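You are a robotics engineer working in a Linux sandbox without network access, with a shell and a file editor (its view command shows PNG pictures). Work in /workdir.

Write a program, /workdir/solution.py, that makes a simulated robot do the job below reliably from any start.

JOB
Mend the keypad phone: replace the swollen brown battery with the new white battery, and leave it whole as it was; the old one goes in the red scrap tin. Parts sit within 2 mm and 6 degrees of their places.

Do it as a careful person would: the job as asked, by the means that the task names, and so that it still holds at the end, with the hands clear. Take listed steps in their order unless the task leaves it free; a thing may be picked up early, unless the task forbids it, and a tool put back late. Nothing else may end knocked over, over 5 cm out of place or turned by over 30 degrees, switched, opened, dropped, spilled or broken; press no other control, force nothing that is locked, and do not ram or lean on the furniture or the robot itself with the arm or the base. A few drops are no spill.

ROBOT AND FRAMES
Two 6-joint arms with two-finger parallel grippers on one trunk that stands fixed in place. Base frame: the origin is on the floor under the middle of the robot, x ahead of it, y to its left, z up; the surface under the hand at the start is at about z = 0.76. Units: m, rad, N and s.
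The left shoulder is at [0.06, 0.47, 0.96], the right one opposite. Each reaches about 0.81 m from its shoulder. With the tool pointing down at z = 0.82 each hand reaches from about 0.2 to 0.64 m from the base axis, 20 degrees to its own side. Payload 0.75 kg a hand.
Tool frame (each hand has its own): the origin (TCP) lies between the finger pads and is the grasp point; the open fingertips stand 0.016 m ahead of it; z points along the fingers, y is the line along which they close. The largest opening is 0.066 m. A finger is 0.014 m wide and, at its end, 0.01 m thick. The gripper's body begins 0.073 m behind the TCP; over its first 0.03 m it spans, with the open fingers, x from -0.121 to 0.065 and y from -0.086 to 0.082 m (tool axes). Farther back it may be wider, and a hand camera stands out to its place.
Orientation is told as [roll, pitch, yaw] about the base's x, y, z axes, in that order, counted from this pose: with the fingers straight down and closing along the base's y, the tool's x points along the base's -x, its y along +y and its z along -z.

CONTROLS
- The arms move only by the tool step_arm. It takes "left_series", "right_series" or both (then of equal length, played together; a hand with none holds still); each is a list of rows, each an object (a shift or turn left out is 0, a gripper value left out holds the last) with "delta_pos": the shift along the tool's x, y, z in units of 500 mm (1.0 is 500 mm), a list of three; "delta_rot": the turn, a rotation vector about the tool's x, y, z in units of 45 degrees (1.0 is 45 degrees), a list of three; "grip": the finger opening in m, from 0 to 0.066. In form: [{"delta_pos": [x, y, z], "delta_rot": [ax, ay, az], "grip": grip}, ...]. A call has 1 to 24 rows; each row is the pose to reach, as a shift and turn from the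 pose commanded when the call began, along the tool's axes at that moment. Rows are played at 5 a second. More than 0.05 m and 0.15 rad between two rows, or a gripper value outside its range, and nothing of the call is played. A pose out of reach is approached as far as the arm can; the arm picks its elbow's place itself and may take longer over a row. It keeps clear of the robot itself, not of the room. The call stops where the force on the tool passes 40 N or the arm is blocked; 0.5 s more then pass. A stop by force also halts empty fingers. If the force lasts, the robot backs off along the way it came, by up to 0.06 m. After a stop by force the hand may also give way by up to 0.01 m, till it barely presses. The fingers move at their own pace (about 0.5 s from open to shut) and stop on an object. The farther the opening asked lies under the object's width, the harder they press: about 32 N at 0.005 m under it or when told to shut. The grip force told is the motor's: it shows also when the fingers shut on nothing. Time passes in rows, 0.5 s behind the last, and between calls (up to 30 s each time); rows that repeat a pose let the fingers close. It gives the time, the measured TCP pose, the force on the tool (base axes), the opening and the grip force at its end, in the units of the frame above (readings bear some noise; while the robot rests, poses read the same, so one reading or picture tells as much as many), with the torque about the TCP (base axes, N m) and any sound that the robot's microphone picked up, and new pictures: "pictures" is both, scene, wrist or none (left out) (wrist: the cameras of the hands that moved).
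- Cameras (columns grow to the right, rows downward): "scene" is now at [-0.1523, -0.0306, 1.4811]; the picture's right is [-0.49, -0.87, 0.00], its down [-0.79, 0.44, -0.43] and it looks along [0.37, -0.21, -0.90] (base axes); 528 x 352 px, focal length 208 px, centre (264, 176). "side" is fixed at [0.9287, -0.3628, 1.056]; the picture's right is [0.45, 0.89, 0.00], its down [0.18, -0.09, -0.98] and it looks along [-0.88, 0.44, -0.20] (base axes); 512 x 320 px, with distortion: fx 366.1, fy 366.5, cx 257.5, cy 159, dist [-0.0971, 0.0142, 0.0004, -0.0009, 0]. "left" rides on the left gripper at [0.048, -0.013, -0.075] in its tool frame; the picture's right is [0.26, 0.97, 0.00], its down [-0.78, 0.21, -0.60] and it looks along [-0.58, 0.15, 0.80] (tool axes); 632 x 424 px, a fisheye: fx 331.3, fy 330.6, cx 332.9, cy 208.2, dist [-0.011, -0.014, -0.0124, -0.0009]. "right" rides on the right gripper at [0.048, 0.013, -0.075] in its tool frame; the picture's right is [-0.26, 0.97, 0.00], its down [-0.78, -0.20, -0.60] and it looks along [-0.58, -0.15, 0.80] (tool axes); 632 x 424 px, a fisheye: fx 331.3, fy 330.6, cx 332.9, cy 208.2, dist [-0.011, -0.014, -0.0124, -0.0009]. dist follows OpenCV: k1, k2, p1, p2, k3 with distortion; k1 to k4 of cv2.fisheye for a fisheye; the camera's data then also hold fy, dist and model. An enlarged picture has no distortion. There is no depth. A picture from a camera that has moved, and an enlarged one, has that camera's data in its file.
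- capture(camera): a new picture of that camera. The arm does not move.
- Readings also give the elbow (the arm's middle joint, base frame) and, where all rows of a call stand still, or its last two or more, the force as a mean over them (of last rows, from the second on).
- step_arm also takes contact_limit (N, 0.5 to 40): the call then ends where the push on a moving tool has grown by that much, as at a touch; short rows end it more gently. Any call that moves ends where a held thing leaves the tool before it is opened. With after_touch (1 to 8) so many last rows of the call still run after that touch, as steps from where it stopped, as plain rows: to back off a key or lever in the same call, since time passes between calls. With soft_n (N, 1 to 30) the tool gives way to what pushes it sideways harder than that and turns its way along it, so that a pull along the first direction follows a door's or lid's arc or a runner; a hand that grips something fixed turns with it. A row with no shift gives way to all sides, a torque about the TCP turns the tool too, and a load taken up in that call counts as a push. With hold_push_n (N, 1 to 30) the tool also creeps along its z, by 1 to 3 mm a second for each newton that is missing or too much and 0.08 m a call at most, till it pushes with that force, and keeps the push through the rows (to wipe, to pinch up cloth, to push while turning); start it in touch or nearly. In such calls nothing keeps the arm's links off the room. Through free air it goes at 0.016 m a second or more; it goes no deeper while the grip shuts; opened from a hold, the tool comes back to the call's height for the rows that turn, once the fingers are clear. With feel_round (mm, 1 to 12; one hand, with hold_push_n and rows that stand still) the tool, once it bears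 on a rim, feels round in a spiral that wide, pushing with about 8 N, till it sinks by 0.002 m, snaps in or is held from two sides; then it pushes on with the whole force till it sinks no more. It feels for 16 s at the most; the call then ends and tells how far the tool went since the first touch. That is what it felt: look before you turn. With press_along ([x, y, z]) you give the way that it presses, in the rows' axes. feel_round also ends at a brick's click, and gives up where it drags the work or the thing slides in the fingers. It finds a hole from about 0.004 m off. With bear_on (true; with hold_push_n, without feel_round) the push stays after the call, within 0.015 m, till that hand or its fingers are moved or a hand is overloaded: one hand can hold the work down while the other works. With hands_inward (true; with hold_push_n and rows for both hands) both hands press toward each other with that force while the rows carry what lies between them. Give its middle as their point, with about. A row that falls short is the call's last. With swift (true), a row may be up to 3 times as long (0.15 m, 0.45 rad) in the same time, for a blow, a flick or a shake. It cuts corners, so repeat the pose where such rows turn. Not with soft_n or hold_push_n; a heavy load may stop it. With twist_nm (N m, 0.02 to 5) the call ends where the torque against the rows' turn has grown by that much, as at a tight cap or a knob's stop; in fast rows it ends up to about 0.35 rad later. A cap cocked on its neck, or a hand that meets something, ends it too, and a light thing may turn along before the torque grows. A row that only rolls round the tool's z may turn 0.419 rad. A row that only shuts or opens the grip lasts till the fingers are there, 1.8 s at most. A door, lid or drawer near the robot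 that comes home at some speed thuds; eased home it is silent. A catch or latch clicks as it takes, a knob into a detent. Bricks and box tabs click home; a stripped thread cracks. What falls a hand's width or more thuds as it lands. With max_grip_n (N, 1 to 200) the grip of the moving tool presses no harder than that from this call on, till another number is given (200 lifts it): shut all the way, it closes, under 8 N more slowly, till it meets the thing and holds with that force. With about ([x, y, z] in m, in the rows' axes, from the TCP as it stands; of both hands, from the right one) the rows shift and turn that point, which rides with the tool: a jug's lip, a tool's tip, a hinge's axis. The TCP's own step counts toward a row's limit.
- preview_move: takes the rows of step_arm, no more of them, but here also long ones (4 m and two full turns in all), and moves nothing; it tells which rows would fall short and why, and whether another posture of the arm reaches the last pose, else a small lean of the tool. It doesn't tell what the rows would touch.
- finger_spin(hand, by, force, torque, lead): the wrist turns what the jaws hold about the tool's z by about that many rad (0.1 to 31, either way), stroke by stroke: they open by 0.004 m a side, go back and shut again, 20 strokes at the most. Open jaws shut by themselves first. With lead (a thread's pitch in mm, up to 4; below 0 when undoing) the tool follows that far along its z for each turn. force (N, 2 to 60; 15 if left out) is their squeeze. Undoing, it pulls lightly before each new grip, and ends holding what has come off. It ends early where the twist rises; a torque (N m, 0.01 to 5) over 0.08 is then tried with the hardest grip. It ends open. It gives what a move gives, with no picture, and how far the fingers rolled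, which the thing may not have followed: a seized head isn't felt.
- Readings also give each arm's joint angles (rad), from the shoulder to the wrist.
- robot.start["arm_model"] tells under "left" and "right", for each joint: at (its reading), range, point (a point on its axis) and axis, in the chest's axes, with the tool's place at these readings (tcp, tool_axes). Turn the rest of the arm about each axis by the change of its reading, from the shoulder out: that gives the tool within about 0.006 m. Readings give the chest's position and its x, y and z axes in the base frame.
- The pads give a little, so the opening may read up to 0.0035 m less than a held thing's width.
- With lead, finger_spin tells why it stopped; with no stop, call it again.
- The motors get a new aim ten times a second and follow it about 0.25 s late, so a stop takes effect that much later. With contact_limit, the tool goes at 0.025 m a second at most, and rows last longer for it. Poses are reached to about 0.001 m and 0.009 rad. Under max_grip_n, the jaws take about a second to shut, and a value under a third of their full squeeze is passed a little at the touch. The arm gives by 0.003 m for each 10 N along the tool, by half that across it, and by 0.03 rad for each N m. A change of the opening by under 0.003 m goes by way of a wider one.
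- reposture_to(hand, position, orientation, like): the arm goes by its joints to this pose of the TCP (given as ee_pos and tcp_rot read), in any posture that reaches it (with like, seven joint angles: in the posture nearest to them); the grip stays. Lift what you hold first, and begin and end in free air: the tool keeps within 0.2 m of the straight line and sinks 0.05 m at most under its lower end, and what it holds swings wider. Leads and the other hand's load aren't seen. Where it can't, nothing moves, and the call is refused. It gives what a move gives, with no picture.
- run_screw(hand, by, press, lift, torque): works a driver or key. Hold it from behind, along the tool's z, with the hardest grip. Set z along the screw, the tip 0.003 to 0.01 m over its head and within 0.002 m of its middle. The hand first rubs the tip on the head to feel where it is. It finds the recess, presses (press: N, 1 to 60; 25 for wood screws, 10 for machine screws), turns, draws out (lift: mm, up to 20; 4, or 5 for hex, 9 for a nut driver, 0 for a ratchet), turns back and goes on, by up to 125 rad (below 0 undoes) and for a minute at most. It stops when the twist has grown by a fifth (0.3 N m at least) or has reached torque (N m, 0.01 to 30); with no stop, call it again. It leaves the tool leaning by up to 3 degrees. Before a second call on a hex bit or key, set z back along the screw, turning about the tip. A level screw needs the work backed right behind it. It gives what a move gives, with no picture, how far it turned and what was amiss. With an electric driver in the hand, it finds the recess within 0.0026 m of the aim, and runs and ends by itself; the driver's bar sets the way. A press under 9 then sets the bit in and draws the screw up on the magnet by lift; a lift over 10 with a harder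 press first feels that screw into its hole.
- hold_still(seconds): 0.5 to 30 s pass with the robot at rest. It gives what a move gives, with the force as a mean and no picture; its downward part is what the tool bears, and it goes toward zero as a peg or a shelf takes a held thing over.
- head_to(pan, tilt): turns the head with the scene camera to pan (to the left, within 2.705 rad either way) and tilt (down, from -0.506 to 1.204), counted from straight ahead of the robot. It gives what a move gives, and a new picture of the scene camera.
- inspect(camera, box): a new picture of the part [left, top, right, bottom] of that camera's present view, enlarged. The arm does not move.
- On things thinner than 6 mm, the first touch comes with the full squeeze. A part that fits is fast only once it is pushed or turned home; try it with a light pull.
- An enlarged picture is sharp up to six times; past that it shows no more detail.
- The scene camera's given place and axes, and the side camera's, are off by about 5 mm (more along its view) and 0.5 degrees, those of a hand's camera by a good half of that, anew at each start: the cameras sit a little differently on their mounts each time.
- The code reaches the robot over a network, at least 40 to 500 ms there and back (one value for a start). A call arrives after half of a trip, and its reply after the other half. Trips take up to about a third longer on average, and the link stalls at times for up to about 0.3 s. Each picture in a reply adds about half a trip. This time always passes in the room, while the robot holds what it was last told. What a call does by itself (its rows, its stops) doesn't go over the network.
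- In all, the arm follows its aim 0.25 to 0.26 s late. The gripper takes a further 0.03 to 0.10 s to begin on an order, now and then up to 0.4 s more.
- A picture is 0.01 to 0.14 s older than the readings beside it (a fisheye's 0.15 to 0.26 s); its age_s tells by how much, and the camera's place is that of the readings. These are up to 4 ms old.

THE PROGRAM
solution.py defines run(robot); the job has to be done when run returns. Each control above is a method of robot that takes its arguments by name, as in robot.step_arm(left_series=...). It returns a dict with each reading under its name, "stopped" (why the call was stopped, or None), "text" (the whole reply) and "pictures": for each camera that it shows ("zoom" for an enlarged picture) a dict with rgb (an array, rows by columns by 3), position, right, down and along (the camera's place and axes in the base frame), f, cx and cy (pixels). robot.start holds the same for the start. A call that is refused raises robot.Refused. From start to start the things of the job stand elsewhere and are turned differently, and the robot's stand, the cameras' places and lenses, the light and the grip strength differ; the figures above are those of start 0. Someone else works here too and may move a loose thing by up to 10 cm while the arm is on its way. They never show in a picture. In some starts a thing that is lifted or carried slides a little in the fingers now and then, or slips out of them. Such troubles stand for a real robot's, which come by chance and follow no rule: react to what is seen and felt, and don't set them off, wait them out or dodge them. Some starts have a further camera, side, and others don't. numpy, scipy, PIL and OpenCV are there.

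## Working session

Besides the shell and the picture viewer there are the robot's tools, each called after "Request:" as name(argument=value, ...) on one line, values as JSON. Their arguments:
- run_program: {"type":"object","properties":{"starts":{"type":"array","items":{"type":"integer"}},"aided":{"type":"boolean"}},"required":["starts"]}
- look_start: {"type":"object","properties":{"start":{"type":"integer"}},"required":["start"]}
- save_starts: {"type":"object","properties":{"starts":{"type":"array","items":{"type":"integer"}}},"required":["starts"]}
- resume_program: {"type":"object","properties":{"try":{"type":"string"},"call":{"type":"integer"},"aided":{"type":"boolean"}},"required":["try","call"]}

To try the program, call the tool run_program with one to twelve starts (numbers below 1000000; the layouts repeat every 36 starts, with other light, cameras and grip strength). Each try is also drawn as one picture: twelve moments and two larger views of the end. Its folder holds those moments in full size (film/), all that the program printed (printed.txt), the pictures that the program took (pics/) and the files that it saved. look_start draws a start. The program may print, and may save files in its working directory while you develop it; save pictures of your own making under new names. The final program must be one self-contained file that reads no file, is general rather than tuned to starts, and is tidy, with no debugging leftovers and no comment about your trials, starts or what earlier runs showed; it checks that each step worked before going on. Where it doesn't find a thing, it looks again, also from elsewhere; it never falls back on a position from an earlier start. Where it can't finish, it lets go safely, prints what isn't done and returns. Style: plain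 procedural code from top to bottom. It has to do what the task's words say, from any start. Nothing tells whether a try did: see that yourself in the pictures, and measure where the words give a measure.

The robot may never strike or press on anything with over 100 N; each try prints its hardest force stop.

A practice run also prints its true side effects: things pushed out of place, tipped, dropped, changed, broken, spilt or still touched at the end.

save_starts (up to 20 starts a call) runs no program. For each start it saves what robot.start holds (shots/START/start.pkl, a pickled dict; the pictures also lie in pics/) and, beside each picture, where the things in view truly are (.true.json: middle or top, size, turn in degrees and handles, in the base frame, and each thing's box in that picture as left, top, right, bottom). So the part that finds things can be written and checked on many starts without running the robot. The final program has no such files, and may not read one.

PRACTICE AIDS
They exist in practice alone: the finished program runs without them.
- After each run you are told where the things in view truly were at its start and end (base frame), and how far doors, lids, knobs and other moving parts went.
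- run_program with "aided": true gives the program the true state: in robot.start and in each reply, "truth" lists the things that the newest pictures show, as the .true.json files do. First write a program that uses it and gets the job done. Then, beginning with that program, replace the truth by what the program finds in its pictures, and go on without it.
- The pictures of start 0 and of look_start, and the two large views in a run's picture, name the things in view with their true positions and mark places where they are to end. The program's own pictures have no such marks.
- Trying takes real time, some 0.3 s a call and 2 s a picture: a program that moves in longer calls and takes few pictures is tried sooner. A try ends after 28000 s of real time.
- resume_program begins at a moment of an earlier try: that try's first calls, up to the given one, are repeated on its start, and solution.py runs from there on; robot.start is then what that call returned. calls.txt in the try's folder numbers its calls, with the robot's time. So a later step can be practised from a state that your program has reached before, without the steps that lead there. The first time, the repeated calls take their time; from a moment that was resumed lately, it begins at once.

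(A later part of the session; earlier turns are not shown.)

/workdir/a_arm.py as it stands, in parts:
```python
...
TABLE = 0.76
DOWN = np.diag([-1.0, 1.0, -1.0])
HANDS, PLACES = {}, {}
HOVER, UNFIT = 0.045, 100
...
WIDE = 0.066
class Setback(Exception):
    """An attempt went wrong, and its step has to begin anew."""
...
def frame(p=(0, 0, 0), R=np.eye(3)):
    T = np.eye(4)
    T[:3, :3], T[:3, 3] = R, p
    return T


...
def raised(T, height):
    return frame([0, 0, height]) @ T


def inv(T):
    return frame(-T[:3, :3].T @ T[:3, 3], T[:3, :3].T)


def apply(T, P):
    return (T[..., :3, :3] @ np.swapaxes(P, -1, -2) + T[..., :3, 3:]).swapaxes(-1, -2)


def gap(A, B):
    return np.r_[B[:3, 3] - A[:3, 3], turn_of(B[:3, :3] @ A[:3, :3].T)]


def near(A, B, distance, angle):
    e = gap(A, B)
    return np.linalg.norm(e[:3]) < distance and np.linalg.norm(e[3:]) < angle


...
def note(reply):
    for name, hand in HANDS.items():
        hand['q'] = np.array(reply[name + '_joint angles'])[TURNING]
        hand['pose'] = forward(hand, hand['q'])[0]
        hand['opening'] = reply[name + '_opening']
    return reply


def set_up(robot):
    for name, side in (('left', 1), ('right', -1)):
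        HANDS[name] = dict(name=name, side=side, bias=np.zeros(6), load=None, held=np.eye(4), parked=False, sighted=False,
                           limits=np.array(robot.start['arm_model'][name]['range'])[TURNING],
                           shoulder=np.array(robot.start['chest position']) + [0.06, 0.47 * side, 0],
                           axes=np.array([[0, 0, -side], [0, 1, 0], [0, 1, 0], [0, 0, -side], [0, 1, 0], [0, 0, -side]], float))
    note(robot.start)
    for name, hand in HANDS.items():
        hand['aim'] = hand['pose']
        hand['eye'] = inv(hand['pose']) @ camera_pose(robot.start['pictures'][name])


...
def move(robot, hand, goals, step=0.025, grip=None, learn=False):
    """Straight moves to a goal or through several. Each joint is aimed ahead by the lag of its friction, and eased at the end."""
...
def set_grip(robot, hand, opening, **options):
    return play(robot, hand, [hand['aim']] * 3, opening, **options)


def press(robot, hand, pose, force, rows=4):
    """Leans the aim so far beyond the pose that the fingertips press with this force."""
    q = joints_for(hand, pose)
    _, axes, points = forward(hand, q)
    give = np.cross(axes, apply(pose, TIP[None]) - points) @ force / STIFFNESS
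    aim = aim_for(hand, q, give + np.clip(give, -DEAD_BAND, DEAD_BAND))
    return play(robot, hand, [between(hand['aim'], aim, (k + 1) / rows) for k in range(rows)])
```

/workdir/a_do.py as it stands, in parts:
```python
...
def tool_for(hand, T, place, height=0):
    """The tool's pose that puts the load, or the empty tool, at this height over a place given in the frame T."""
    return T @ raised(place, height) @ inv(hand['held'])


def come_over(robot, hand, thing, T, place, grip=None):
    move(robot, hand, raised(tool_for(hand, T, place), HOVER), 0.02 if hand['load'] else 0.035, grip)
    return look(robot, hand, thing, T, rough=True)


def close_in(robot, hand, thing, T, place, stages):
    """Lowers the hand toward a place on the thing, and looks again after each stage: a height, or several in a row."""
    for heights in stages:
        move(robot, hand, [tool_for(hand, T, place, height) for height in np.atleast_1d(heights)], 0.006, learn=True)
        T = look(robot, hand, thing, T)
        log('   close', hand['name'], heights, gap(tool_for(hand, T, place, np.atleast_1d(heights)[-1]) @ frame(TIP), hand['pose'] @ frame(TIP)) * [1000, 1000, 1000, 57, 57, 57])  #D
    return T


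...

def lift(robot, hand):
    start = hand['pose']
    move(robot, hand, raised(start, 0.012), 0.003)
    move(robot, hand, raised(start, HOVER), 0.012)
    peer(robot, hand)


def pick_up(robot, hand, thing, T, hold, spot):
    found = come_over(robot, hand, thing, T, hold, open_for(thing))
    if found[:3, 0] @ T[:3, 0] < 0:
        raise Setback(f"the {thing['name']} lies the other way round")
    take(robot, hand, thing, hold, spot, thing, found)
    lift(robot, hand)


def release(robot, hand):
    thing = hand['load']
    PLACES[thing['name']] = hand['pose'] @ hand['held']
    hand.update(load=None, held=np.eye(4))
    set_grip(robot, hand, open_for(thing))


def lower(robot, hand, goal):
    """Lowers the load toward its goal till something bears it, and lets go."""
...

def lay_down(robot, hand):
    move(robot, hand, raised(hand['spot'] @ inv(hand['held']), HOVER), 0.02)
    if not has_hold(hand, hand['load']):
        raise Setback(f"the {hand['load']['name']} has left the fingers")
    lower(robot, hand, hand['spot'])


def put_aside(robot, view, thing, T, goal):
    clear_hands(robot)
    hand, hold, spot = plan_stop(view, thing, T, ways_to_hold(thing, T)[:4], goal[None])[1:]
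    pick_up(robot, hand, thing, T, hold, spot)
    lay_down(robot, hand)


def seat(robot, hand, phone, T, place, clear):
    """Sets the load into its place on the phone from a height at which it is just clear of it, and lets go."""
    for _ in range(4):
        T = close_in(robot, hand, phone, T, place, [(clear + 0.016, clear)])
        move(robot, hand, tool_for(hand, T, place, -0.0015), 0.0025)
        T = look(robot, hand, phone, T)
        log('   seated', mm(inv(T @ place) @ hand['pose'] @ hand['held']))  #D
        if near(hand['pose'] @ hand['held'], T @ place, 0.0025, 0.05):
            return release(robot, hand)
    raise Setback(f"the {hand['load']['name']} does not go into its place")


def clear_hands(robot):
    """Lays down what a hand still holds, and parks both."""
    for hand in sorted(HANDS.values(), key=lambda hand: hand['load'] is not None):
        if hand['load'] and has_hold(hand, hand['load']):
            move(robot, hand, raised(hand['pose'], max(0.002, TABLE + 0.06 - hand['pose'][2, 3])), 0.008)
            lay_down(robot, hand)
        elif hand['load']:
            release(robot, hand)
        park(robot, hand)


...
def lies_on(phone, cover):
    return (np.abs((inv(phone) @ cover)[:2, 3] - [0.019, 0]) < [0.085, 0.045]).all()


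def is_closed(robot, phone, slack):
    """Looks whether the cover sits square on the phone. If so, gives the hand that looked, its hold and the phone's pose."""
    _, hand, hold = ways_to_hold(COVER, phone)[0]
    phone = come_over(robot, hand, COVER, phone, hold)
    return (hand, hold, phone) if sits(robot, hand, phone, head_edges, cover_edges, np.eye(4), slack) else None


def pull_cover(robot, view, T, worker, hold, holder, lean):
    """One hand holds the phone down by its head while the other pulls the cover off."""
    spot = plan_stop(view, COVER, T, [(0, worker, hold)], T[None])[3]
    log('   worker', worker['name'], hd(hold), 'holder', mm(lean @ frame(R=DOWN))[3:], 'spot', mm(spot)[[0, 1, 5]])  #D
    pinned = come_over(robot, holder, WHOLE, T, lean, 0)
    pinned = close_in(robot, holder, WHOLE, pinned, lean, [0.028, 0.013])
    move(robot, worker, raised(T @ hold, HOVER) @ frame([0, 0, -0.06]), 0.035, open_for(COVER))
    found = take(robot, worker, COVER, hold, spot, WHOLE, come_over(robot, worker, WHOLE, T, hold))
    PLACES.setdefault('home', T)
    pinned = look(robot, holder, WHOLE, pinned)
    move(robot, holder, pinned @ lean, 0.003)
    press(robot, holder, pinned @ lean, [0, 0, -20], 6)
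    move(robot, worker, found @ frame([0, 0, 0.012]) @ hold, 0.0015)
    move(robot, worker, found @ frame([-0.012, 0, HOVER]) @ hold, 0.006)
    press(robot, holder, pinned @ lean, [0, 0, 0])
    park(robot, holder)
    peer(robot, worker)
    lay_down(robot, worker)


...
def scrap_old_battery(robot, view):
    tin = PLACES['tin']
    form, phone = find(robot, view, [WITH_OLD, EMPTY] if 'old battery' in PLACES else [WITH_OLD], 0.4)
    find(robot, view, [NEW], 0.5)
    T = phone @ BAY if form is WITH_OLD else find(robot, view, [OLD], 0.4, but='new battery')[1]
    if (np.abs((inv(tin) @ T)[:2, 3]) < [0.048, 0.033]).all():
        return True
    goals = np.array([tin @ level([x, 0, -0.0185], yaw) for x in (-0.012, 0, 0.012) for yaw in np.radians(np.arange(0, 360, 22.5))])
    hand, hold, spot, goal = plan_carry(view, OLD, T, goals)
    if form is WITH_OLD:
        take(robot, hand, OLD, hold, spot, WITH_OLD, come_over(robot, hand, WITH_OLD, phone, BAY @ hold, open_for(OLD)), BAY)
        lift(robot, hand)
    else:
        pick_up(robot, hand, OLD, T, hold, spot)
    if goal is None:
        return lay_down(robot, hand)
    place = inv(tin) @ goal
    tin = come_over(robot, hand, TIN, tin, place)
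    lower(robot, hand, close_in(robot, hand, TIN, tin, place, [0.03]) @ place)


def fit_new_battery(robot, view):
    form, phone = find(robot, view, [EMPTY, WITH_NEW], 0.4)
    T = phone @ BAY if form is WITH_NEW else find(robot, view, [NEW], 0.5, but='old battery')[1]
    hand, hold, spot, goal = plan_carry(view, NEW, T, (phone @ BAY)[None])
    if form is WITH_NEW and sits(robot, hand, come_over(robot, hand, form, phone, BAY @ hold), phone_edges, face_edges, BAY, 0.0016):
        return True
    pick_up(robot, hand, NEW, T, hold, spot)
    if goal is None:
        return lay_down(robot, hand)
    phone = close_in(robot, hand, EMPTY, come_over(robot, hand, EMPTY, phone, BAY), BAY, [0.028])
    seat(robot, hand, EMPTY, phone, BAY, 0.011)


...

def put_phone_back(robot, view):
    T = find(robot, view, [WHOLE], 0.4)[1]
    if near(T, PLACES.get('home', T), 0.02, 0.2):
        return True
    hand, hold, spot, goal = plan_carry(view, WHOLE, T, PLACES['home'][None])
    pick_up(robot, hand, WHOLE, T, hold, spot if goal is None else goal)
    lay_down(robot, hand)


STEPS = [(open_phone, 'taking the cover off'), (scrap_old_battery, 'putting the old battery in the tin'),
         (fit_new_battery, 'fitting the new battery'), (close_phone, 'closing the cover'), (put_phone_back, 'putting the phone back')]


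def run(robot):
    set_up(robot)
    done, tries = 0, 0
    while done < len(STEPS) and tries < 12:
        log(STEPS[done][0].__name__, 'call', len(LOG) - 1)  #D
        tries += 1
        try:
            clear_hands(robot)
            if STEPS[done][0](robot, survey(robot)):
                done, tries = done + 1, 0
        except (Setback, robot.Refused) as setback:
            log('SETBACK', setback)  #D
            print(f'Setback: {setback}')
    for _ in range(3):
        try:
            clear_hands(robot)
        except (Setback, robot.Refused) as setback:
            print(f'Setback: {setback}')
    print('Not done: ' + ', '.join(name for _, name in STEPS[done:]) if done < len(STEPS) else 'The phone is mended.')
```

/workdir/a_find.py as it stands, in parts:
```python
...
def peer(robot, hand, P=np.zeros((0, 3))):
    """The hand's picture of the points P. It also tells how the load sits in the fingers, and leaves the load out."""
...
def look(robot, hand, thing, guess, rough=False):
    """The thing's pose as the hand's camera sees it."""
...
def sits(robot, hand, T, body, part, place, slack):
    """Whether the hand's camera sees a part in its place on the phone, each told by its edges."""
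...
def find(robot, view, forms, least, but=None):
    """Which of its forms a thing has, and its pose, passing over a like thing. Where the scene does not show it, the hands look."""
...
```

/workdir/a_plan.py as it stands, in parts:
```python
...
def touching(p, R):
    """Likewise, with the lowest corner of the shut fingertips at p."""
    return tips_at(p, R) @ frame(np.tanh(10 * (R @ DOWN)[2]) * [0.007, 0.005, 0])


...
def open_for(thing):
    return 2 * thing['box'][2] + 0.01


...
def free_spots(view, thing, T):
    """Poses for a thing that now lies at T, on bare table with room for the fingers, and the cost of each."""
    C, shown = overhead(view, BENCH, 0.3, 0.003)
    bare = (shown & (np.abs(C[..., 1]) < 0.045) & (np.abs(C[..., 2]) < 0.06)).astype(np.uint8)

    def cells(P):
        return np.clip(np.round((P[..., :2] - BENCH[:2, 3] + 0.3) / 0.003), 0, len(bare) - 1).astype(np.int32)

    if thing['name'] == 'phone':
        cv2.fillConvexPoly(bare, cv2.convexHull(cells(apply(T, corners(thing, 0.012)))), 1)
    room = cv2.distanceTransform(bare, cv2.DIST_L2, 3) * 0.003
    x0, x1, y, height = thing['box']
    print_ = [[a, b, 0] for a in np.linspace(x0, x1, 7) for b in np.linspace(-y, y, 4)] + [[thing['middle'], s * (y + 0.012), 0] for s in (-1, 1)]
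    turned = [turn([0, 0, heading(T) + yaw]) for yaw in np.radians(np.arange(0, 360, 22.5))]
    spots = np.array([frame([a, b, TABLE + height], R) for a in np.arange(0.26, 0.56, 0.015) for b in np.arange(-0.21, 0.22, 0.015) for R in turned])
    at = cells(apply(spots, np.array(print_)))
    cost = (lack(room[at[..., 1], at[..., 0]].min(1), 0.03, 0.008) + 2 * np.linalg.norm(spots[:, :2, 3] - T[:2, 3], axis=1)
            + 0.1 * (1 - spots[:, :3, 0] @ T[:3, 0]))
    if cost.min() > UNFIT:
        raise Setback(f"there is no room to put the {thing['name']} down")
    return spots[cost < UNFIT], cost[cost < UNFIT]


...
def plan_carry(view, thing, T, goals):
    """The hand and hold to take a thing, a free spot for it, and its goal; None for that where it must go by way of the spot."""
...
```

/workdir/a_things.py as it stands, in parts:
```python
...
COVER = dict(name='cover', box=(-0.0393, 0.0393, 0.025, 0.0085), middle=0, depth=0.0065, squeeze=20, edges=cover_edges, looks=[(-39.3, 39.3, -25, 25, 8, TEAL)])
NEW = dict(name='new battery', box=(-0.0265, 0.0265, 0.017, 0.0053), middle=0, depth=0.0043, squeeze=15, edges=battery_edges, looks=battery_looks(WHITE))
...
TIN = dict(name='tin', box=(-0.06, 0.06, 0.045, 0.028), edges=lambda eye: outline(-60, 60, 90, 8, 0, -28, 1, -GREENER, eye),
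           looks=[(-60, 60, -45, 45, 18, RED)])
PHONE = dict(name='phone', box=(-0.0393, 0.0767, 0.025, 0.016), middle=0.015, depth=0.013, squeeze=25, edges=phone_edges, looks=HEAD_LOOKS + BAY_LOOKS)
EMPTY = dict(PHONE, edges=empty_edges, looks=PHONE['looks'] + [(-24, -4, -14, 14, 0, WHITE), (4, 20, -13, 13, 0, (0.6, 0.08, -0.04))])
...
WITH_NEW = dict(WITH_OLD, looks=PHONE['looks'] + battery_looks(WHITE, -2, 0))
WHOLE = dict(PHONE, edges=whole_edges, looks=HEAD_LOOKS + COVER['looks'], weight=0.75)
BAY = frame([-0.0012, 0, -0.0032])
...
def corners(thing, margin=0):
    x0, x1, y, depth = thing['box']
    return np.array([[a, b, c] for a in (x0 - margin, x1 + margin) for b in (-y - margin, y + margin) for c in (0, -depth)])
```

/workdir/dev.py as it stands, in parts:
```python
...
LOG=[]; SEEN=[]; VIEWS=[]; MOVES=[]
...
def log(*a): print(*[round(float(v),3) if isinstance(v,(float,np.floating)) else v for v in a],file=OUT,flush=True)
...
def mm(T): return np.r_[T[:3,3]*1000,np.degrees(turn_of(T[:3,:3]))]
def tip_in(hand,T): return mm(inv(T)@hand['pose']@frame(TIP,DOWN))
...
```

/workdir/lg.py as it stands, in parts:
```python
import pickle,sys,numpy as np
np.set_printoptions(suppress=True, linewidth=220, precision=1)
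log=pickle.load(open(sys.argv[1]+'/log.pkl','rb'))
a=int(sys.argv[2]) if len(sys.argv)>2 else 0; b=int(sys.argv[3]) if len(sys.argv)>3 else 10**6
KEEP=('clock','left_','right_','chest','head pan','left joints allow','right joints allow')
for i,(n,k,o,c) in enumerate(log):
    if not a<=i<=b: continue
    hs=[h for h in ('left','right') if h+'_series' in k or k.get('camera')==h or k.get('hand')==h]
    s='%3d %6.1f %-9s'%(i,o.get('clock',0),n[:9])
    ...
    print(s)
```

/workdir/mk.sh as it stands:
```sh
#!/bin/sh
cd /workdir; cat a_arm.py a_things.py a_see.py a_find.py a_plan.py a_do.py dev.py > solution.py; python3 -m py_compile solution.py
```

```bash
cd /workdir && python3 lg.py runs/032_start1 236 263 | grep -v inspect | cut -c1-210; python3 lg.py runs/032_start1 14 24 | grep -v inspect | cut -c1-210; grep -A14 "put_phone_back" runs/032_start1/out.txt | grep -v truth | head -30 | cut -c1-140
```

```text
236  522.1 head_to   ph(397 78 768 y-62 t0) nb(379 68 770 y-62 t0) cv(381 69 772 y-62 t0) ob(467 -163 767 y-6 t0) 
238  533.1 step_arm  l n13 [389.5  71.  823. ] F[-0.9  0.2 -0.9] op60.1 g0 ph(397 78 768 y-62 t0) nb(379 68 770 y-62 t0) cv(381 69 772 y-62 t0) ob(467 -163 767 y-6 t0) 
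240  536.4 step_arm  l n6 [391.   73.6 808.6] F[ 1.3 -2.2 -0.6] op60.1 g0 ph(397 78 768 y-62 t0) nb(379 68 770 y-62 t0) cv(381 69 772 y-62 t0) ob(467 -163 767 y-6 t0) 
242  539.0 step_arm  l n6 [392.8  76.1 794.6] F[-4.9  5.2  0.5] op60.1 g0 ph(397 78 768 y-62 t0) nb(379 68 770 y-62 t0) cv(381 69 772 y-62 t0) ob(467 -163 767 y-6 t0) 
244  541.6 step_arm  l n6 [393.   75.9 776.5] F[-3.7  4.5 -0.6] op60.1 g0 ph(397 78 768 y-62 t0) nb(379 68 770 y-62 t0) cv(381 69 772 y-62 t0) ob(467 -163 767 y-6 t0) 
246  545.0 step_arm  l n10 [393.7  73.9 778.7] F[ 2.7 -3.  -0.9] op60.1 g0 ph(397 78 768 y-62 t0) nb(379 68 770 y-62 t0) cv(381 69 772 y-62 t0) ob(467 -163 767 y-6 t0) 
248  547.4 step_arm  l n3 [393.7  73.6 778.9] F[-1.2 -0.2  0. ] op49.3 g23 ph(398 76 768 y-62 t0) nb(380 66 770 y-62 t0) cv(381 67 772 y-62 t0) ob(467 -163 767 y-6 t0) heard: pop
249  549.9 step_arm  l n8 [394.9  73.6 790.1] F[ 5.1 -5.8 -2.7] op49.3 g22 ph(398 76 777 y-62 t0) nb(380 66 780 y-62 t0) cv(382 67 781 y-62 t0) ob(467 -163 767 y-6 t0) 
250  551.9 step_arm  l n6 [393.7  74.  823.3] F[ 4.  -4.7 -1.2] op49.3 g23 ph(398 77 811 y-62 t0) nb(380 67 813 y-62 t0) cv(381 68 815 y-62 t0) ob(467 -163 767 y-6 t0) 
252  555.6 step_arm  l n11 [429.1 105.2 822.8] F[ 4.4 -3.5 -0.7] op49.3 g23 ph(434 105 812 y-106 t2) nb(415 110 814 y-106 t2) cv(416 110 816 y-106 t2) ob(467 -163 767 y-6 t0) cv(730 355 763 y-4 t0) 
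253  558.1 step_arm  l n8 [428.9 104.1 793.9] F[ 2.4 -1.7 -1.8] op49.3 g23 ph(434 105 782 y-106 t2) nb(414 110 784 y-106 t2) cv(416 110 785 y-106 t2) ob(467 -163 767 y-6 t0) cv(730 355 763 y-4 t0) 
254  559.7 step_arm  l n4 [430.2 104.2 788.4] F[ 2.1 -2.5 -2.2] op49.3 g22 ph(434 105 777 y-106 t2) nb(415 110 779 y-106 t2) cv(416 110 781 y-106 t2) ob(467 -163 767 y-6 t0) cv(730 355 763 y-4 t0) 
255  561.4 step_arm  l n4 [429.5 105.3 783.2] F[-5.6  5.2 -1.2] op49.3 g23 ph(433 106 773 y-106 t2) nb(414 111 775 y-106 t2) cv(415 111 776 y-106 t2) ob(467 -163 767 y-6 t0) cv(730 355 763 y-4 t0) 
256  563.0 step_arm  l n4 [430.  104.7 780.7] F[-4.8  3.7 -0.7] op49.3 g23 ph(434 105 769 y-106 t2) nb(415 110 771 y-106 t2) cv(416 110 773 y-106 t2) ob(467 -163 767 y-6 t0) cv(730 355 763 y-4 t0) 
257  564.9 step_arm  l n5 [431.3 104.  779.9] F[ 1.7 -1.8  3.6] op49.3 g22 ph(436 103 768 y-106 t1) nb(416 108 771 y-106 t1) cv(418 109 772 y-106 t2) ob(467 -163 767 y-6 t0) cv(730 355 763 y-4 t0) 
258  567.4 step_arm  l n3 [431.4 104.  780. ] F[-0.8  0.9  0.1] op59.6 g0 ph(436 103 768 y-106 t0) nb(416 108 770 y-106 t0) cv(418 108 771 y-106 t0) ob(467 -163 767 y-6 t0) cv(730 355 763 y-4 t0) 
259  569.8 step_arm  l n7 [431.2 102.  840.7] F[-0.3 -0.1 -1.1] op59.6 g0 ph(436 103 768 y-106 t0) nb(416 108 770 y-106 t0) cv(418 108 771 y-106 t0) ob(467 -163 767 y-6 t0) cv(730 355 763 y-4 t0) 
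260  573.0 step_arm  l n12 [299.  359.2 980.5] F[-2.5  1.2 -1.6] op65.4 g0 ph(436 103 768 y-106 t0) nb(416 108 770 y-106 t0) cv(418 108 771 y-106 t0) ob(467 -163 767 y-6 t0) 
261  574.1 reposture l n0 [297.4 360.2 980.3] F[-4.9  2.  -3.3] op65.4 g0 ph(436 103 768 y-106 t0) nb(416 108 770 y-106 t0) cv(418 108 771 y-106 t0) ob(467 -163 767 y-6 t0) 
262  575.4 head_to   ph(436 103 768 y-106 t0) nb(416 108 770 y-106 t0) cv(418 108 771 y-106 t0) ob(467 -163 767 y-6 t0) 
 15   29.3 step_arm  l n5 [431.3 108.7 781. ] F[ 2.  -1.9 -0.6] op60.0 g0 ph(436 109 768 y-104 t0) nb(313 -134 763 y70 t0) cv(418 114 772 y-104 t0) cv(730 355 763 y-4 t0) 
 17   32.8 step_arm  l n10 [431.3 109.  778.4] F[ 1.3 -1.  -0.5] op60.0 g0 ph(436 109 768 y-104 t0) nb(313 -134 763 y70 t0) cv(418 114 772 y-104 t0) cv(730 355 763 y-4 t0) 
 19   35.2 step_arm  l n3 [431.4 108.2 779.5] F[ 2.2 -2.8 -0.9] op49.5 g22 ph(436 109 768 y-104 t0) nb(313 -134 763 y70 t0) cv(418 114 772 y-104 t0) cv(730 355 763 y-4 t0) 
 20   37.6 step_arm  l n8 [429.  109.7 788.9] F[ 7.1 -6.  -2.3] op49.5 g23 ph(435 109 778 y-104 t0) nb(313 -134 763 y70 t0) cv(417 114 781 y-104 t0) cv(730 355 763 y-4 t0) 
 21   39.8 step_arm  l n7 [431.1 108.7 822.3] F[ 5.2 -4.5 -1.2] op49.5 g23 ph(435 107 812 y-104 t0) nb(313 -134 763 y70 t0) cv(417 111 815 y-104 t0) cv(730 355 763 y-4 t0) 
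 23   43.5 step_arm  l n11 [392.1  83.2 820.6] F[-3.1  2.8 -1.7] op49.5 g23 ph(395 86 810 y-61 t2) nb(313 -134 763 y70 t0) cv(379 77 813 y-61 t2) cv(730 355 763 y-4 t0) 
 24   46.0 step_arm  l n8 [391.6  82.4 791. ] F[ 2.7 -3.7 -1.8] op49.5 g22 ph(395 86 780 y-61 t2) nb(313 -134 763 y70 t0) cv(379 77 783 y-61 t2) cv(730 355 763 y-4 t0) 
put_phone_back call 232
   spy TIN 0.02 0.468 [ 476.22 -173.39  149.6 ]
   spy TIN 0.28 0.467 [ 475.76 -173.31  147.  ]
   spy WHOLE 0.02 0.937 [378.94  62.79  29.52]
   spy WHOLE 0.28 0.938 [378.25  62.61  27.  ]
   plan phone direct 0.0 left n-0.00 stop 0.014 left n-0.00
   seen 87 call 239 WHOLE 0.977 d [ 2.18  2.45  1.55 -1.17  1.81  2.49]
   seen 88 call 241 WHOLE 0.959 d [ 0.9   0.25 -0.27 -0.13 -0.36  0.03]
   close left 0.028 [-1.96 -2.33  1.18 -0.33  0.51 -0.11]
   seen 89 call 243 WHOLE 0.968 d [ 0.3   0.08  0.15 -0.1  -0.23 -0.09]
--
put_phone_back call 258
   spy TIN 0.02 0.467 [ 476.22 -173.39  149.6 ]
   spy TIN 0.28 0.467 [ 475.76 -173.31  147.  ]
   spy WHOLE 0.02 0.938 [415.51 102.75 -18.15]
   spy WHOLE 0.28 0.939 [414.86 102.97 -18.  ]
```

```bash
cd /workdir && python3 - <<'EOF'
s=open('a_arm.py').read()
s=s.replace("HANDS, PLACES = {}, {}","HANDS, PLACES, HEARD = {}, {}, []")
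s=s.replace('''        hand['opening'] = reply[name + '_opening']
''','''        hand['opening'] = reply[name + '_opening']
    HEARD.append(str(reply.get('heard') or ''))
''')
s=s.replace("parked=False, sighted=False,","offset=np.eye(4), parked=False, sighted=False,")
open('a_arm.py','w').write(s)

s=open('a_plan.py').read()
s=s.replace('''    if thing['name'] == 'phone':
        cv2.fillConvexPoly(bare, cv2.convexHull(cells(apply(T, corners(thing, 0.012)))), 1)
''','''    if thing['name'] == 'phone':
        cv2.fillConvexPoly(bare, cv2.convexHull(cells(apply(T, corners(thing, 0.012)))), 1)
    elif 'home' in PLACES:
        cv2.fillConvexPoly(bare, cv2.convexHull(cells(apply(PLACES['home'], corners(PHONE)))), 0)
''')
open('a_plan.py','w').write(s)

s=open('a_do.py').read()
a=s.index("def come_over"); b=s.index("def close_in")
s=s[:a]+'''def come_over(robot, hand, thing, T, hold, grip=None):
    """Brings the empty hand over a thing and looks. Notes how far the hand's view of the bench lies off the scene's."""
    move(robot, hand, raised(T @ hold, HOVER), 0.035, grip)
    found = look(robot, hand, thing, T, rough=True)
    hand['offset'] = frame(np.clip(found[:3, 3] - T[:3, 3], [-0.02, -0.02, -0.008], [0.02, 0.02, 0.008]))
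    return found


'''+s[b:]
a=s.index("def lift"); b=s.index("def pick_up")
s=s[:a]+'''def lift(robot, hand):
    move(robot, hand, raised(hand['pose'], 0.02), 0.003)
    peer(robot, hand)


def carry(robot, hand, goal):
    """Takes the load over its goal, low but clear of the phone and the tin."""
    T, P = hand['pose'] @ hand['held'], corners(hand['load'])
    way = apply(inv(PLACES['tin']) @ inv(hand['offset']), np.linspace(T[:3, 3], goal[:3, 3], 30))
    to_tin = np.linalg.norm(np.maximum(np.abs(way[:, :2]) - TIN['box'][1:3], 0), axis=1).min()
    z = TABLE + hand['offset'][2, 3] - P[:, 2].min() + (0.042 if to_tin < np.linalg.norm(P, axis=1).max() + 0.012 else 0.028)
    move(robot, hand, [raised(end, z - end[2, 3]) @ inv(hand['held']) for end in (T, goal)], 0.02)
    peer(robot, hand)


'''+s[b:]
a=s.index("def lay_down"); b=s.index("def put_aside")
s=s[:a]+'''def lay_down(robot, hand):
    carry(robot, hand, hand['offset'] @ hand['spot'])
    lower(robot, hand, hand['offset'] @ hand['spot'])


'''+s[b:]
a=s.index("def seat("); b=s.index("def clear_hands")
s=s[:a]+'''def seat(robot, hand, form, phone, place, clear):
    """Sets the load into its place on the phone, from a height at which it is just clear of it, and lets go."""
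    carry(robot, hand, phone @ place)
    pushes = 0
    for k in range(12):
        phone = close_in(robot, hand, form, phone, place, [(clear + 0.014, clear)])
        miss = gap(phone @ raised(place, clear), hand['pose'] @ hand['held'])
        if np.hypot(*miss[:2]) < 0.0012 + 0.0002 * k and abs(miss[2]) < 0.002 and pushes < 4:
            pushes += 1
            move(robot, hand, tool_for(hand, phone, place, -0.0015), 0.0025)
            phone = look(robot, hand, form, phone)
            log('   seated', mm(inv(phone @ place) @ hand['pose'] @ hand['held']))  #D
            if near(hand['pose'] @ hand['held'], phone @ place, 0.0025, 0.05):
                return release(robot, hand)
    raise Setback(f"the {hand['load']['name']} does not go into its place")


'''+s[b:]
s=s.replace('''            move(robot, hand, raised(hand['pose'], max(0.002, TABLE + 0.06 - hand['pose'][2, 3])), 0.008)
            lay_down''','''            lay_down''')
s=s.replace("found @ frame([-0.012, 0, HOVER]) @ hold, 0.006)","found @ frame([-0.012, 0, 0.022]) @ hold, 0.004)")
s=s.replace('''    tin = come_over(robot, hand, TIN, tin, place)
    lower(robot, hand, close_in(robot, hand, TIN, tin, place, [0.03]) @ place)''','''    carry(robot, hand, hand['offset'] @ goal)
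    tin = close_in(robot, hand, TIN, look(robot, hand, TIN, hand['offset'] @ tin, rough=True), place, [0.03])
    lower(robot, hand, tin @ place)''')
a=s.index("def fit_new_battery"); b=s.index("STEPS = [")
s=s[:a]+'''def put_phone_back(robot, view):
    T = find(robot, view, [EMPTY], 0.4)[1]
    if near(T, PLACES.get('home', T), 0.02, 0.2):
        PLACES.pop('home', None)
        return True
    hand, hold, spot, goal = plan_carry(view, EMPTY, T, PLACES['home'][None])
    pick_up(robot, hand, EMPTY, T, hold, spot if goal is None else goal)
    lay_down(robot, hand)


def fit_new_battery(robot, view):
    form, phone = find(robot, view, [EMPTY, WITH_NEW], 0.4)
    T = phone @ BAY if form is WITH_NEW else find(robot, view, [NEW], 0.5, but='old battery')[1]
    hand, hold, spot, goal = plan_carry(view, NEW, T, (phone @ BAY)[None])
    if goal is None:
        return put_aside(robot, view, NEW, T, phone @ BAY)
    phone = come_over(robot, hand, form, phone, BAY @ hold, open_for(NEW))
    if form is WITH_NEW and sits(robot, hand, phone, phone_edges, face_edges, BAY, 0.0016):
        return True
    pick_up(robot, hand, NEW, T, hold, spot)
    seat(robot, hand, EMPTY, phone, BAY, 0.011)


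def press_cover(robot, hand, hold, phone):
    """Presses the cover home with the shut fingertips. Tells whether it is flush, and has snapped in or had the hardest press."""
    tips = touching([0, 0, 0], hold[:3, :3] @ DOWN)
    for force in (10, 17, 24):
        set_grip(robot, hand, 0)
        phone = close_in(robot, hand, WHOLE, phone, tips, [(0.04, 0.026), 0.013])
        move(robot, hand, phone @ tips, 0.004)
        press(robot, hand, phone @ tips, [0, 0, -force])
        log('   press', force, tip_in(hand, phone), LOG[-1][2][hand['name'] + '_contact_force'])  #D
        move(robot, hand, raised(phone @ tips, 0.025), 0.005)
        set_grip(robot, hand, WIDE)
        sounds = ' '.join(HEARD)
        if sits(robot, hand, phone, head_edges, cover_edges, np.eye(4), 0.0015) and (sounds.rfind('snap') > sounds.rfind('pop') or force > 20):
            return True


def close_phone(robot, view):
    form, phone = find(robot, view, [WITH_NEW, WHOLE], 0.4)
    T = find(robot, view, [COVER], 0.5)[1]
    closed = form is WHOLE and is_closed(robot, phone, 0.003)
    if closed:
        return press_cover(robot, *closed)
    hand, hold, spot, goal = plan_carry(view, COVER, T, phone[None])
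    if goal is None or form is WHOLE or lies_on(phone, T):
        return put_aside(robot, view, COVER, T, phone)
    # The cover will hide most of the phone, so the empty hand sights it first.
    phone = come_over(robot, hand, WITH_NEW, phone, hold, open_for(COVER))
    pick_up(robot, hand, COVER, T, hold, spot)
    seat(robot, hand, WITH_NEW, phone, frame([-0.0005, 0, 0]), 0.012)


'''+s[b:]
a=s.index("STEPS = ["); b=s.index("def run(")
s=s[:a]+'''STEPS = [(open_phone, 'taking the cover off'), (scrap_old_battery, 'putting the old battery in the tin'),
         (put_phone_back, 'putting the phone in its place'), (fit_new_battery, 'fitting the new battery'), (close_phone, 'closing the cover')]


'''+s[b:]
open('a_do.py','w').write(s)
EOF
./mk.sh
```

```text
(no output)
```

Request:
run_program(starts=[2,3,4,6,12,13], aided=true)

```text
start 2: the program ran to its end; ended at 709 s after 313 calls; force stops 0; side effects: none; picture: runs/033_start2/film.png
truly, at the start (base frame, m): black keypad phone middle [0.403, -0.037, 0.768], turned -81.0 degrees; new white battery middle [0.415, 0.163, 0.763], turned 50.0 degrees; teal battery cover middle [0.385, -0.04, 0.772], turned -81.0 degrees; tin top [0.338, -0.184, 0.764], turned -101.0 degrees; red scrap tin middle [0.338, -0.184, 0.774], turned -101.0 degrees; battery rest middle [0.31, 0.079, 0.766], turned -105.0 degrees; charging board middle [0.55, -0.01, 0.763], turned -86.0 degrees; power bank button middle [0.614, -0.145, 0.779], slid to -0.0 (shut 0.0, open 0.002); soldering iron power button middle [0.625, -0.215, 0.796], slid to -0.0 (shut 0.0, open 0.002); red opened phone middle [0.535, 0.32, 0.764], turned -90.0 degrees; cordless soldering iron middle [0.693, -0.215, 0.786], turned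 0.0 degrees; hot plate dial middle [0.685, 0.172, 0.788], turned to -50.0 degrees (shut -50.0, open 50.0); soldering iron rest middle [0.674, -0.215, 0.774], turned 0.0 degrees
truly, at the end (base frame, m): black keypad phone middle [0.345, -0.076, 0.768], turned -91.0 degrees; new white battery middle [0.415, 0.163, 0.763], turned 50.0 degrees; teal battery cover middle [0.275, -0.065, 0.77], turned -172.0 degrees; swollen brown battery middle [0.326, -0.076, 0.77], turned -91.0 degrees; tin top [0.338, -0.184, 0.764], turned -101.0 degrees; red scrap tin middle [0.338, -0.184, 0.774], turned -101.0 degrees; red opened phone middle [0.535, 0.32, 0.764], turned -90.0 degrees; battery rest middle [0.31, 0.079, 0.766], turned -105.0 degrees; soldering iron power button middle [0.625, -0.215, 0.796], slid to -0.0 (shut 0.0, open 0.002); power bank button middle [0.614, -0.145, 0.779], slid to -0.0 (shut 0.0, open 0.002); cordless soldering iron middle [0.693, -0.215, 0.786], turned 0.0 degrees; hot plate power button middle [0.693, 0.298, 0.791], slid to -0.0 (shut 0.0, open 0.002); gold back cover middle [0.68, 0.405, 0.763], turned -4.0 degrees
truly, parts that move: power bank button slides from 0 (shut) to 2 (open) mm: -0 at the start, -0 to -0 on the way, -0 at the end; soldering iron power button slides from 0 (shut) to 2 (open) mm: -0 at the start, -0 to -0 on the way, -0 at the end; hot plate dial turns from -50 (shut) to 50 (open) degrees: -50 at the start, -50 to -50 on the way, -50 at the end; hot plate power button slides from 0 (shut) to 2 (open) mm: -0 at the start, -0 to -0 on the way, -0 at the end; charger power button slides from 0 (shut) to 2 (open) mm: -0 at the start, -0 to -0 on the way, -0 at the end; charger lid turns from 0 (shut) to 105 (open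) degrees: -0 at the start, -0 to -0 on the way, -0 at the end
Setback: the right arm stopped short: out of reach
Setback: the right arm stopped short: out of reach
Setback: the right arm stopped short: out of reach
Setback: the right arm stopped short: out of reach
Setback: the right arm stopped short: out of reach
Setback: the right arm stopped short: out of reach
Setback: the right arm stopped short: out of reach
Setback: the right arm stopped short: out of reach
Setback: the right arm stopped short: out of reach
Setback: the right arm stopped short: out of reach
Not done: taking the cover off, putting the old battery in the tin, putting the phone in its place, fitting the new battery, closing the cover

start 3: the program ran to its end; ended at 576 s after 236 calls; force stops 0; side effects: none; picture: runs/033_start3/film.png
truly, at the start (base frame, m): black keypad phone middle [0.476, -0.069, 0.768], turned -125.0 degrees; new white battery middle [0.531, 0.109, 0.765], turned -51.0 degrees; teal battery cover middle [0.461, -0.058, 0.772], turned -125.0 degrees; tin top [0.384, -0.135, 0.764], turned 55.0 degrees; red scrap tin middle [0.384, -0.135, 0.774], turned 55.0 degrees; cordless soldering iron middle [0.62, -0.43, 0.786], turned -45.0 degrees; battery rest middle [0.557, 0.046, 0.766], turned -111.0 degrees; charging board middle [0.665, -0.184, 0.763], turned -131.0 degrees; soldering iron rest middle [0.607, -0.416, 0.774], turned -45.0 degrees
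truly, at the end (base frame, m): black keypad phone middle [0.476, -0.066, 0.768], turned -126.0 degrees; new white battery middle [0.531, 0.109, 0.765], turned -51.0 degrees; teal battery cover middle [0.44, 0.044, 0.764], turned -101.0 degrees; swollen brown battery middle [0.383, -0.13, 0.767], turned -35.0 degrees; tin top [0.381, -0.13, 0.764], turned 56.0 degrees; red scrap tin middle [0.381, -0.13, 0.774], turned 56.0 degrees; cordless soldering iron middle [0.62, -0.43, 0.786], turned -45.0 degrees; power bank button middle [0.614, -0.325, 0.779], slid to -0.0 (shut 0.0, open 0.002); soldering iron rest middle [0.607, -0.416, 0.774], turned -45.0 degrees; wireless power bank middle [0.689, -0.364, 0.769], turned -135.0 degrees
truly, parts that move: soldering iron power button slides from 0 (shut) to 2 (open) mm: -0 at the start, -0 to -0 on the way, -0 at the end; power bank button slides from 0 (shut) to 2 (open) mm: -0 at the start, -0 to -0 on the way, -0 at the end; charger power button slides from 0 (shut) to 2 (open) mm: -0 at the start, -0 to -0 on the way, -0 at the end; charger lid turns from 0 (shut) to 105 (open) degrees: -0 at the start, -0 to -0 on the way, -0 at the end; hot plate dial turns from -50 (shut) to 50 (open) degrees: -50 at the start, -50 to -50 on the way, -50 at the end
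Setback: the new battery is not where it was
Setback: the new battery is not where it was
Setback: the new battery is not where it was
Setback: the new battery is not where it was
Setback: the new battery is not where it was
Setback: the new battery is not where it was
Setback: the new battery is not where it was
Setback: the new battery is not where it was
Setback: the new battery is not where it was
Setback: the new battery is not where it was
Setback: the new battery is not where it was
Setback: the new battery is not where it was
Not done: fitting the new battery, closing the cover

start 4: the program ran to its end; ended at 661 s after 287 calls; force stops 0; side effects: none; picture: runs/033_start4/film.png
truly, at the start (base frame, m): black keypad phone middle [0.426, -0.034, 0.768], turned -89.0 degrees; new white battery middle [0.38, 0.137, 0.766], turned -16.0 degrees; teal battery cover middle [0.408, -0.035, 0.772], turned -89.0 degrees; tin top [0.393, -0.138, 0.764], turned -97.0 degrees; red scrap tin middle [0.393, -0.138, 0.774], turned -97.0 degrees; battery rest middle [0.438, 0.132, 0.766], turned -75.0 degrees
truly, at the end (base frame, m): black keypad phone middle [0.437, -0.036, 0.768], turned -86.0 degrees; new white battery middle [0.417, -0.038, 0.77], turned -86.0 degrees; teal battery cover middle [0.418, -0.037, 0.772], turned -86.0 degrees; swollen brown battery middle [0.395, -0.136, 0.767], turned 173.0 degrees; tin top [0.393, -0.138, 0.764], turned -97.0 degrees; red scrap tin middle [0.393, -0.138, 0.774], turned -97.0 degrees; battery rest middle [0.438, 0.132, 0.766], turned -75.0 degrees; red opened phone middle [0.585, 0.37, 0.764], turned -90.0 degrees
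truly, parts that move: power bank button slides from 0 (shut) to 2 (open) mm: -0 at the start, -0 to -0 on the way, -0 at the end; charger power button slides from 0 (shut) to 2 (open) mm: -0 at the start, -0 to -0 on the way, -0 at the end; charger lid turns from 0 (shut) to 105 (open) degrees: -0 at the start, -0 to -0 on the way, -0 at the end; hot plate dial turns from -50 (shut) to 50 (open) degrees: -50 at the start, -50 to -50 on the way, -50 at the end; soldering iron power button slides from 0 (shut) to 2 (open) mm: -0 at the start, -0 to -0 on the way, -0 at the end
Setback: the cover does not go into its place
The phone is mended.

start 6: the program ran to its end; ended at 513 s after 236 calls; force stops 0; side effects: none; picture: runs/033_start6/film.png
truly, at the start (base frame, m): black keypad phone middle [0.365, -0.085, 0.768], turned -86.0 degrees; new white battery middle [0.382, 0.06, 0.766], turned -96.0 degrees; teal battery cover middle [0.346, -0.087, 0.772], turned -86.0 degrees; tin top [0.357, -0.183, 0.764], turned -86.0 degrees; red scrap tin middle [0.357, -0.183, 0.774], turned -86.0 degrees; battery rest middle [0.333, 0.084, 0.766], turned -86.0 degrees; power bank button middle [0.664, -0.145, 0.779], slid to -0.0 (shut 0.0, open 0.002); charging board middle [0.6, -0.01, 0.763], turned -86.0 degrees; cordless soldering iron middle [0.742, -0.215, 0.786], turned 0.0 degrees
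truly, at the end (base frame, m): black keypad phone middle [0.367, -0.08, 0.768], turned -87.0 degrees; new white battery middle [0.347, -0.081, 0.77], turned -87.0 degrees; teal battery cover middle [0.349, -0.081, 0.772], turned -86.0 degrees; swollen brown battery middle [0.357, -0.179, 0.767], turned 161.0 degrees; tin top [0.357, -0.183, 0.764], turned -86.0 degrees; red scrap tin middle [0.357, -0.183, 0.774], turned -86.0 degrees; battery rest middle [0.333, 0.084, 0.766], turned -86.0 degrees; red opened phone middle [0.585, 0.32, 0.764], turned -90.0 degrees
truly, parts that move: power bank button slides from 0 (shut) to 2 (open) mm: -0 at the start, -0 to -0 on the way, -0 at the end; charger power button slides from 0 (shut) to 2 (open) mm: -0 at the start, -0 to -0 on the way, -0 at the end; charger lid turns from 0 (shut) to 105 (open) degrees: -0 at the start, -0 to -0 on the way, -0 at the end; hot plate dial turns from -50 (shut) to 50 (open) degrees: -50 at the start, -50 to -50 on the way, -50 at the end; hot plate power button slides from 0 (shut) to 2 (open) mm: -0 at the start, -0 to -0 on the way, -0 at the end
The phone is mended.

start 12: the program ran to its end; ended at 691 s after 325 calls; force stops 2, the hardest at 45 N; side effects: none; picture: runs/033_start12/film.png
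truly, at the start (base frame, m): black keypad phone middle [0.471, -0.179, 0.768], turned -64.0 degrees; new white battery middle [0.436, -0.1, 0.763], turned -38.0 degrees; teal battery cover middle [0.454, -0.187, 0.772], turned -64.0 degrees; tin top [0.31, -0.144, 0.764], turned -1.0 degrees; battery rest middle [0.318, 0.05, 0.766], turned -91.0 degrees; red scrap tin middle [0.31, -0.144, 0.774], turned -1.0 degrees; charging board middle [0.6, -0.01, 0.763], turned -86.0 degrees; power bank button middle [0.664, -0.145, 0.779], slid to -0.0 (shut 0.0, open 0.002); charger power button middle [0.727, -0.032, 0.785], slid to -0.0 (shut 0.0, open 0.002); soldering iron power button middle [0.675, -0.215, 0.796], slid to -0.0 (shut 0.0, open 0.002); red opened phone middle [0.585, 0.32, 0.764], turned -90.0 degrees
truly, at the end (base frame, m): black keypad phone middle [0.478, -0.165, 0.768], turned -65.0 degrees; new white battery middle [0.46, -0.174, 0.77], turned -64.0 degrees; teal battery cover middle [0.461, -0.173, 0.772], turned -64.0 degrees; swollen brown battery middle [0.305, -0.147, 0.767], turned 89.0 degrees; tin top [0.31, -0.149, 0.764], turned -1.0 degrees; red scrap tin middle [0.31, -0.149, 0.774], turned -1.0 degrees; red opened phone middle [0.585, 0.32, 0.764], turned -90.0 degrees; battery rest middle [0.318, 0.05, 0.766], turned -91.0 degrees; soldering iron power button middle [0.675, -0.215, 0.796], slid to -0.0 (shut 0.0, open 0.002)
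truly, parts that move: power bank button slides from 0 (shut) to 2 (open) mm: -0 at the start, -0 to -0 on the way, -0 at the end; charger power button slides from 0 (shut) to 2 (open) mm: -0 at the start, -0 to -0 on the way, -0 at the end; soldering iron power button slides from 0 (shut) to 2 (open) mm: -0 at the start, -0 to -0 on the way, -0 at the end; charger lid turns from 0 (shut) to 105 (open) degrees: -0 at the start, -0 to -0 on the way, -0 at the end; hot plate dial turns from -50 (shut) to 50 (open) degrees: -50 at the start, -50 to -50 on the way, -50 at the end
Setback: the fingers do not get down to the new battery
Setback: the right arm stopped short: stopped in row 8 (right hand): the force on the tool passed its limit at 45 N (the readings are from after the stop); the commanded pose is now the measured one
Setback: the new battery is not where it was
Setback: the right arm stopped short: stopped in row 4 (right hand): the force on the tool passed its limit at 40 N (the readings are from after the stop); the commanded pose is now the measured one
The phone is mended.

start 13: the program ran to its end; ended at 567 s after 269 calls; force stops 0; side effects: none; picture: runs/033_start13/film.png
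truly, at the start (base frame, m): black keypad phone middle [0.504, 0.058, 0.768], turned -91.0 degrees; new white battery middle [0.353, 0.076, 0.763], turned -113.0 degrees; teal battery cover middle [0.485, 0.059, 0.772], turned -91.0 degrees; tin top [0.439, -0.074, 0.764], turned 166.0 degrees; red scrap tin middle [0.439, -0.074, 0.774], turned 166.0 degrees; battery rest middle [0.456, 0.162, 0.766], turned -110.0 degrees
truly, at the end (base frame, m): black keypad phone middle [0.516, 0.061, 0.768], turned -84.0 degrees; new white battery middle [0.497, 0.06, 0.77], turned -84.0 degrees; teal battery cover middle [0.498, 0.059, 0.772], turned -84.0 degrees; swollen brown battery middle [0.442, -0.078, 0.767], turned 99.0 degrees; tin top [0.44, -0.08, 0.764], turned 166.0 degrees; battery rest middle [0.456, 0.162, 0.766], turned -110.0 degrees; red scrap tin middle [0.44, -0.08, 0.774], turned 166.0 degrees; red opened phone middle [0.635, 0.42, 0.764], turned -90.0 degrees
truly, parts that move: power bank button slides from 0 (shut) to 2 (open) mm: -0 at the start, -0 to -0 on the way, -0 at the end; soldering iron power button slides from 0 (shut) to 2 (open) mm: -0 at the start, -0 to -0 on the way, -0 at the end; charger lid turns from 0 (shut) to 105 (open) degrees: -0 at the start, -0 to -0 on the way, -0 at the end; hot plate dial turns from -50 (shut) to 50 (open) degrees: -50 at the start, -50 to -50 on the way, -50 at the end; charger power button slides from 0 (shut) to 2 (open) mm: -0 at the start, -0 to -0 on the way, -0 at the end
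Setback: the left arm stopped short: stopped in row 14 (left hand): the held thing left the tool; the commanded pose is now the measured one
The phone is mended.
```

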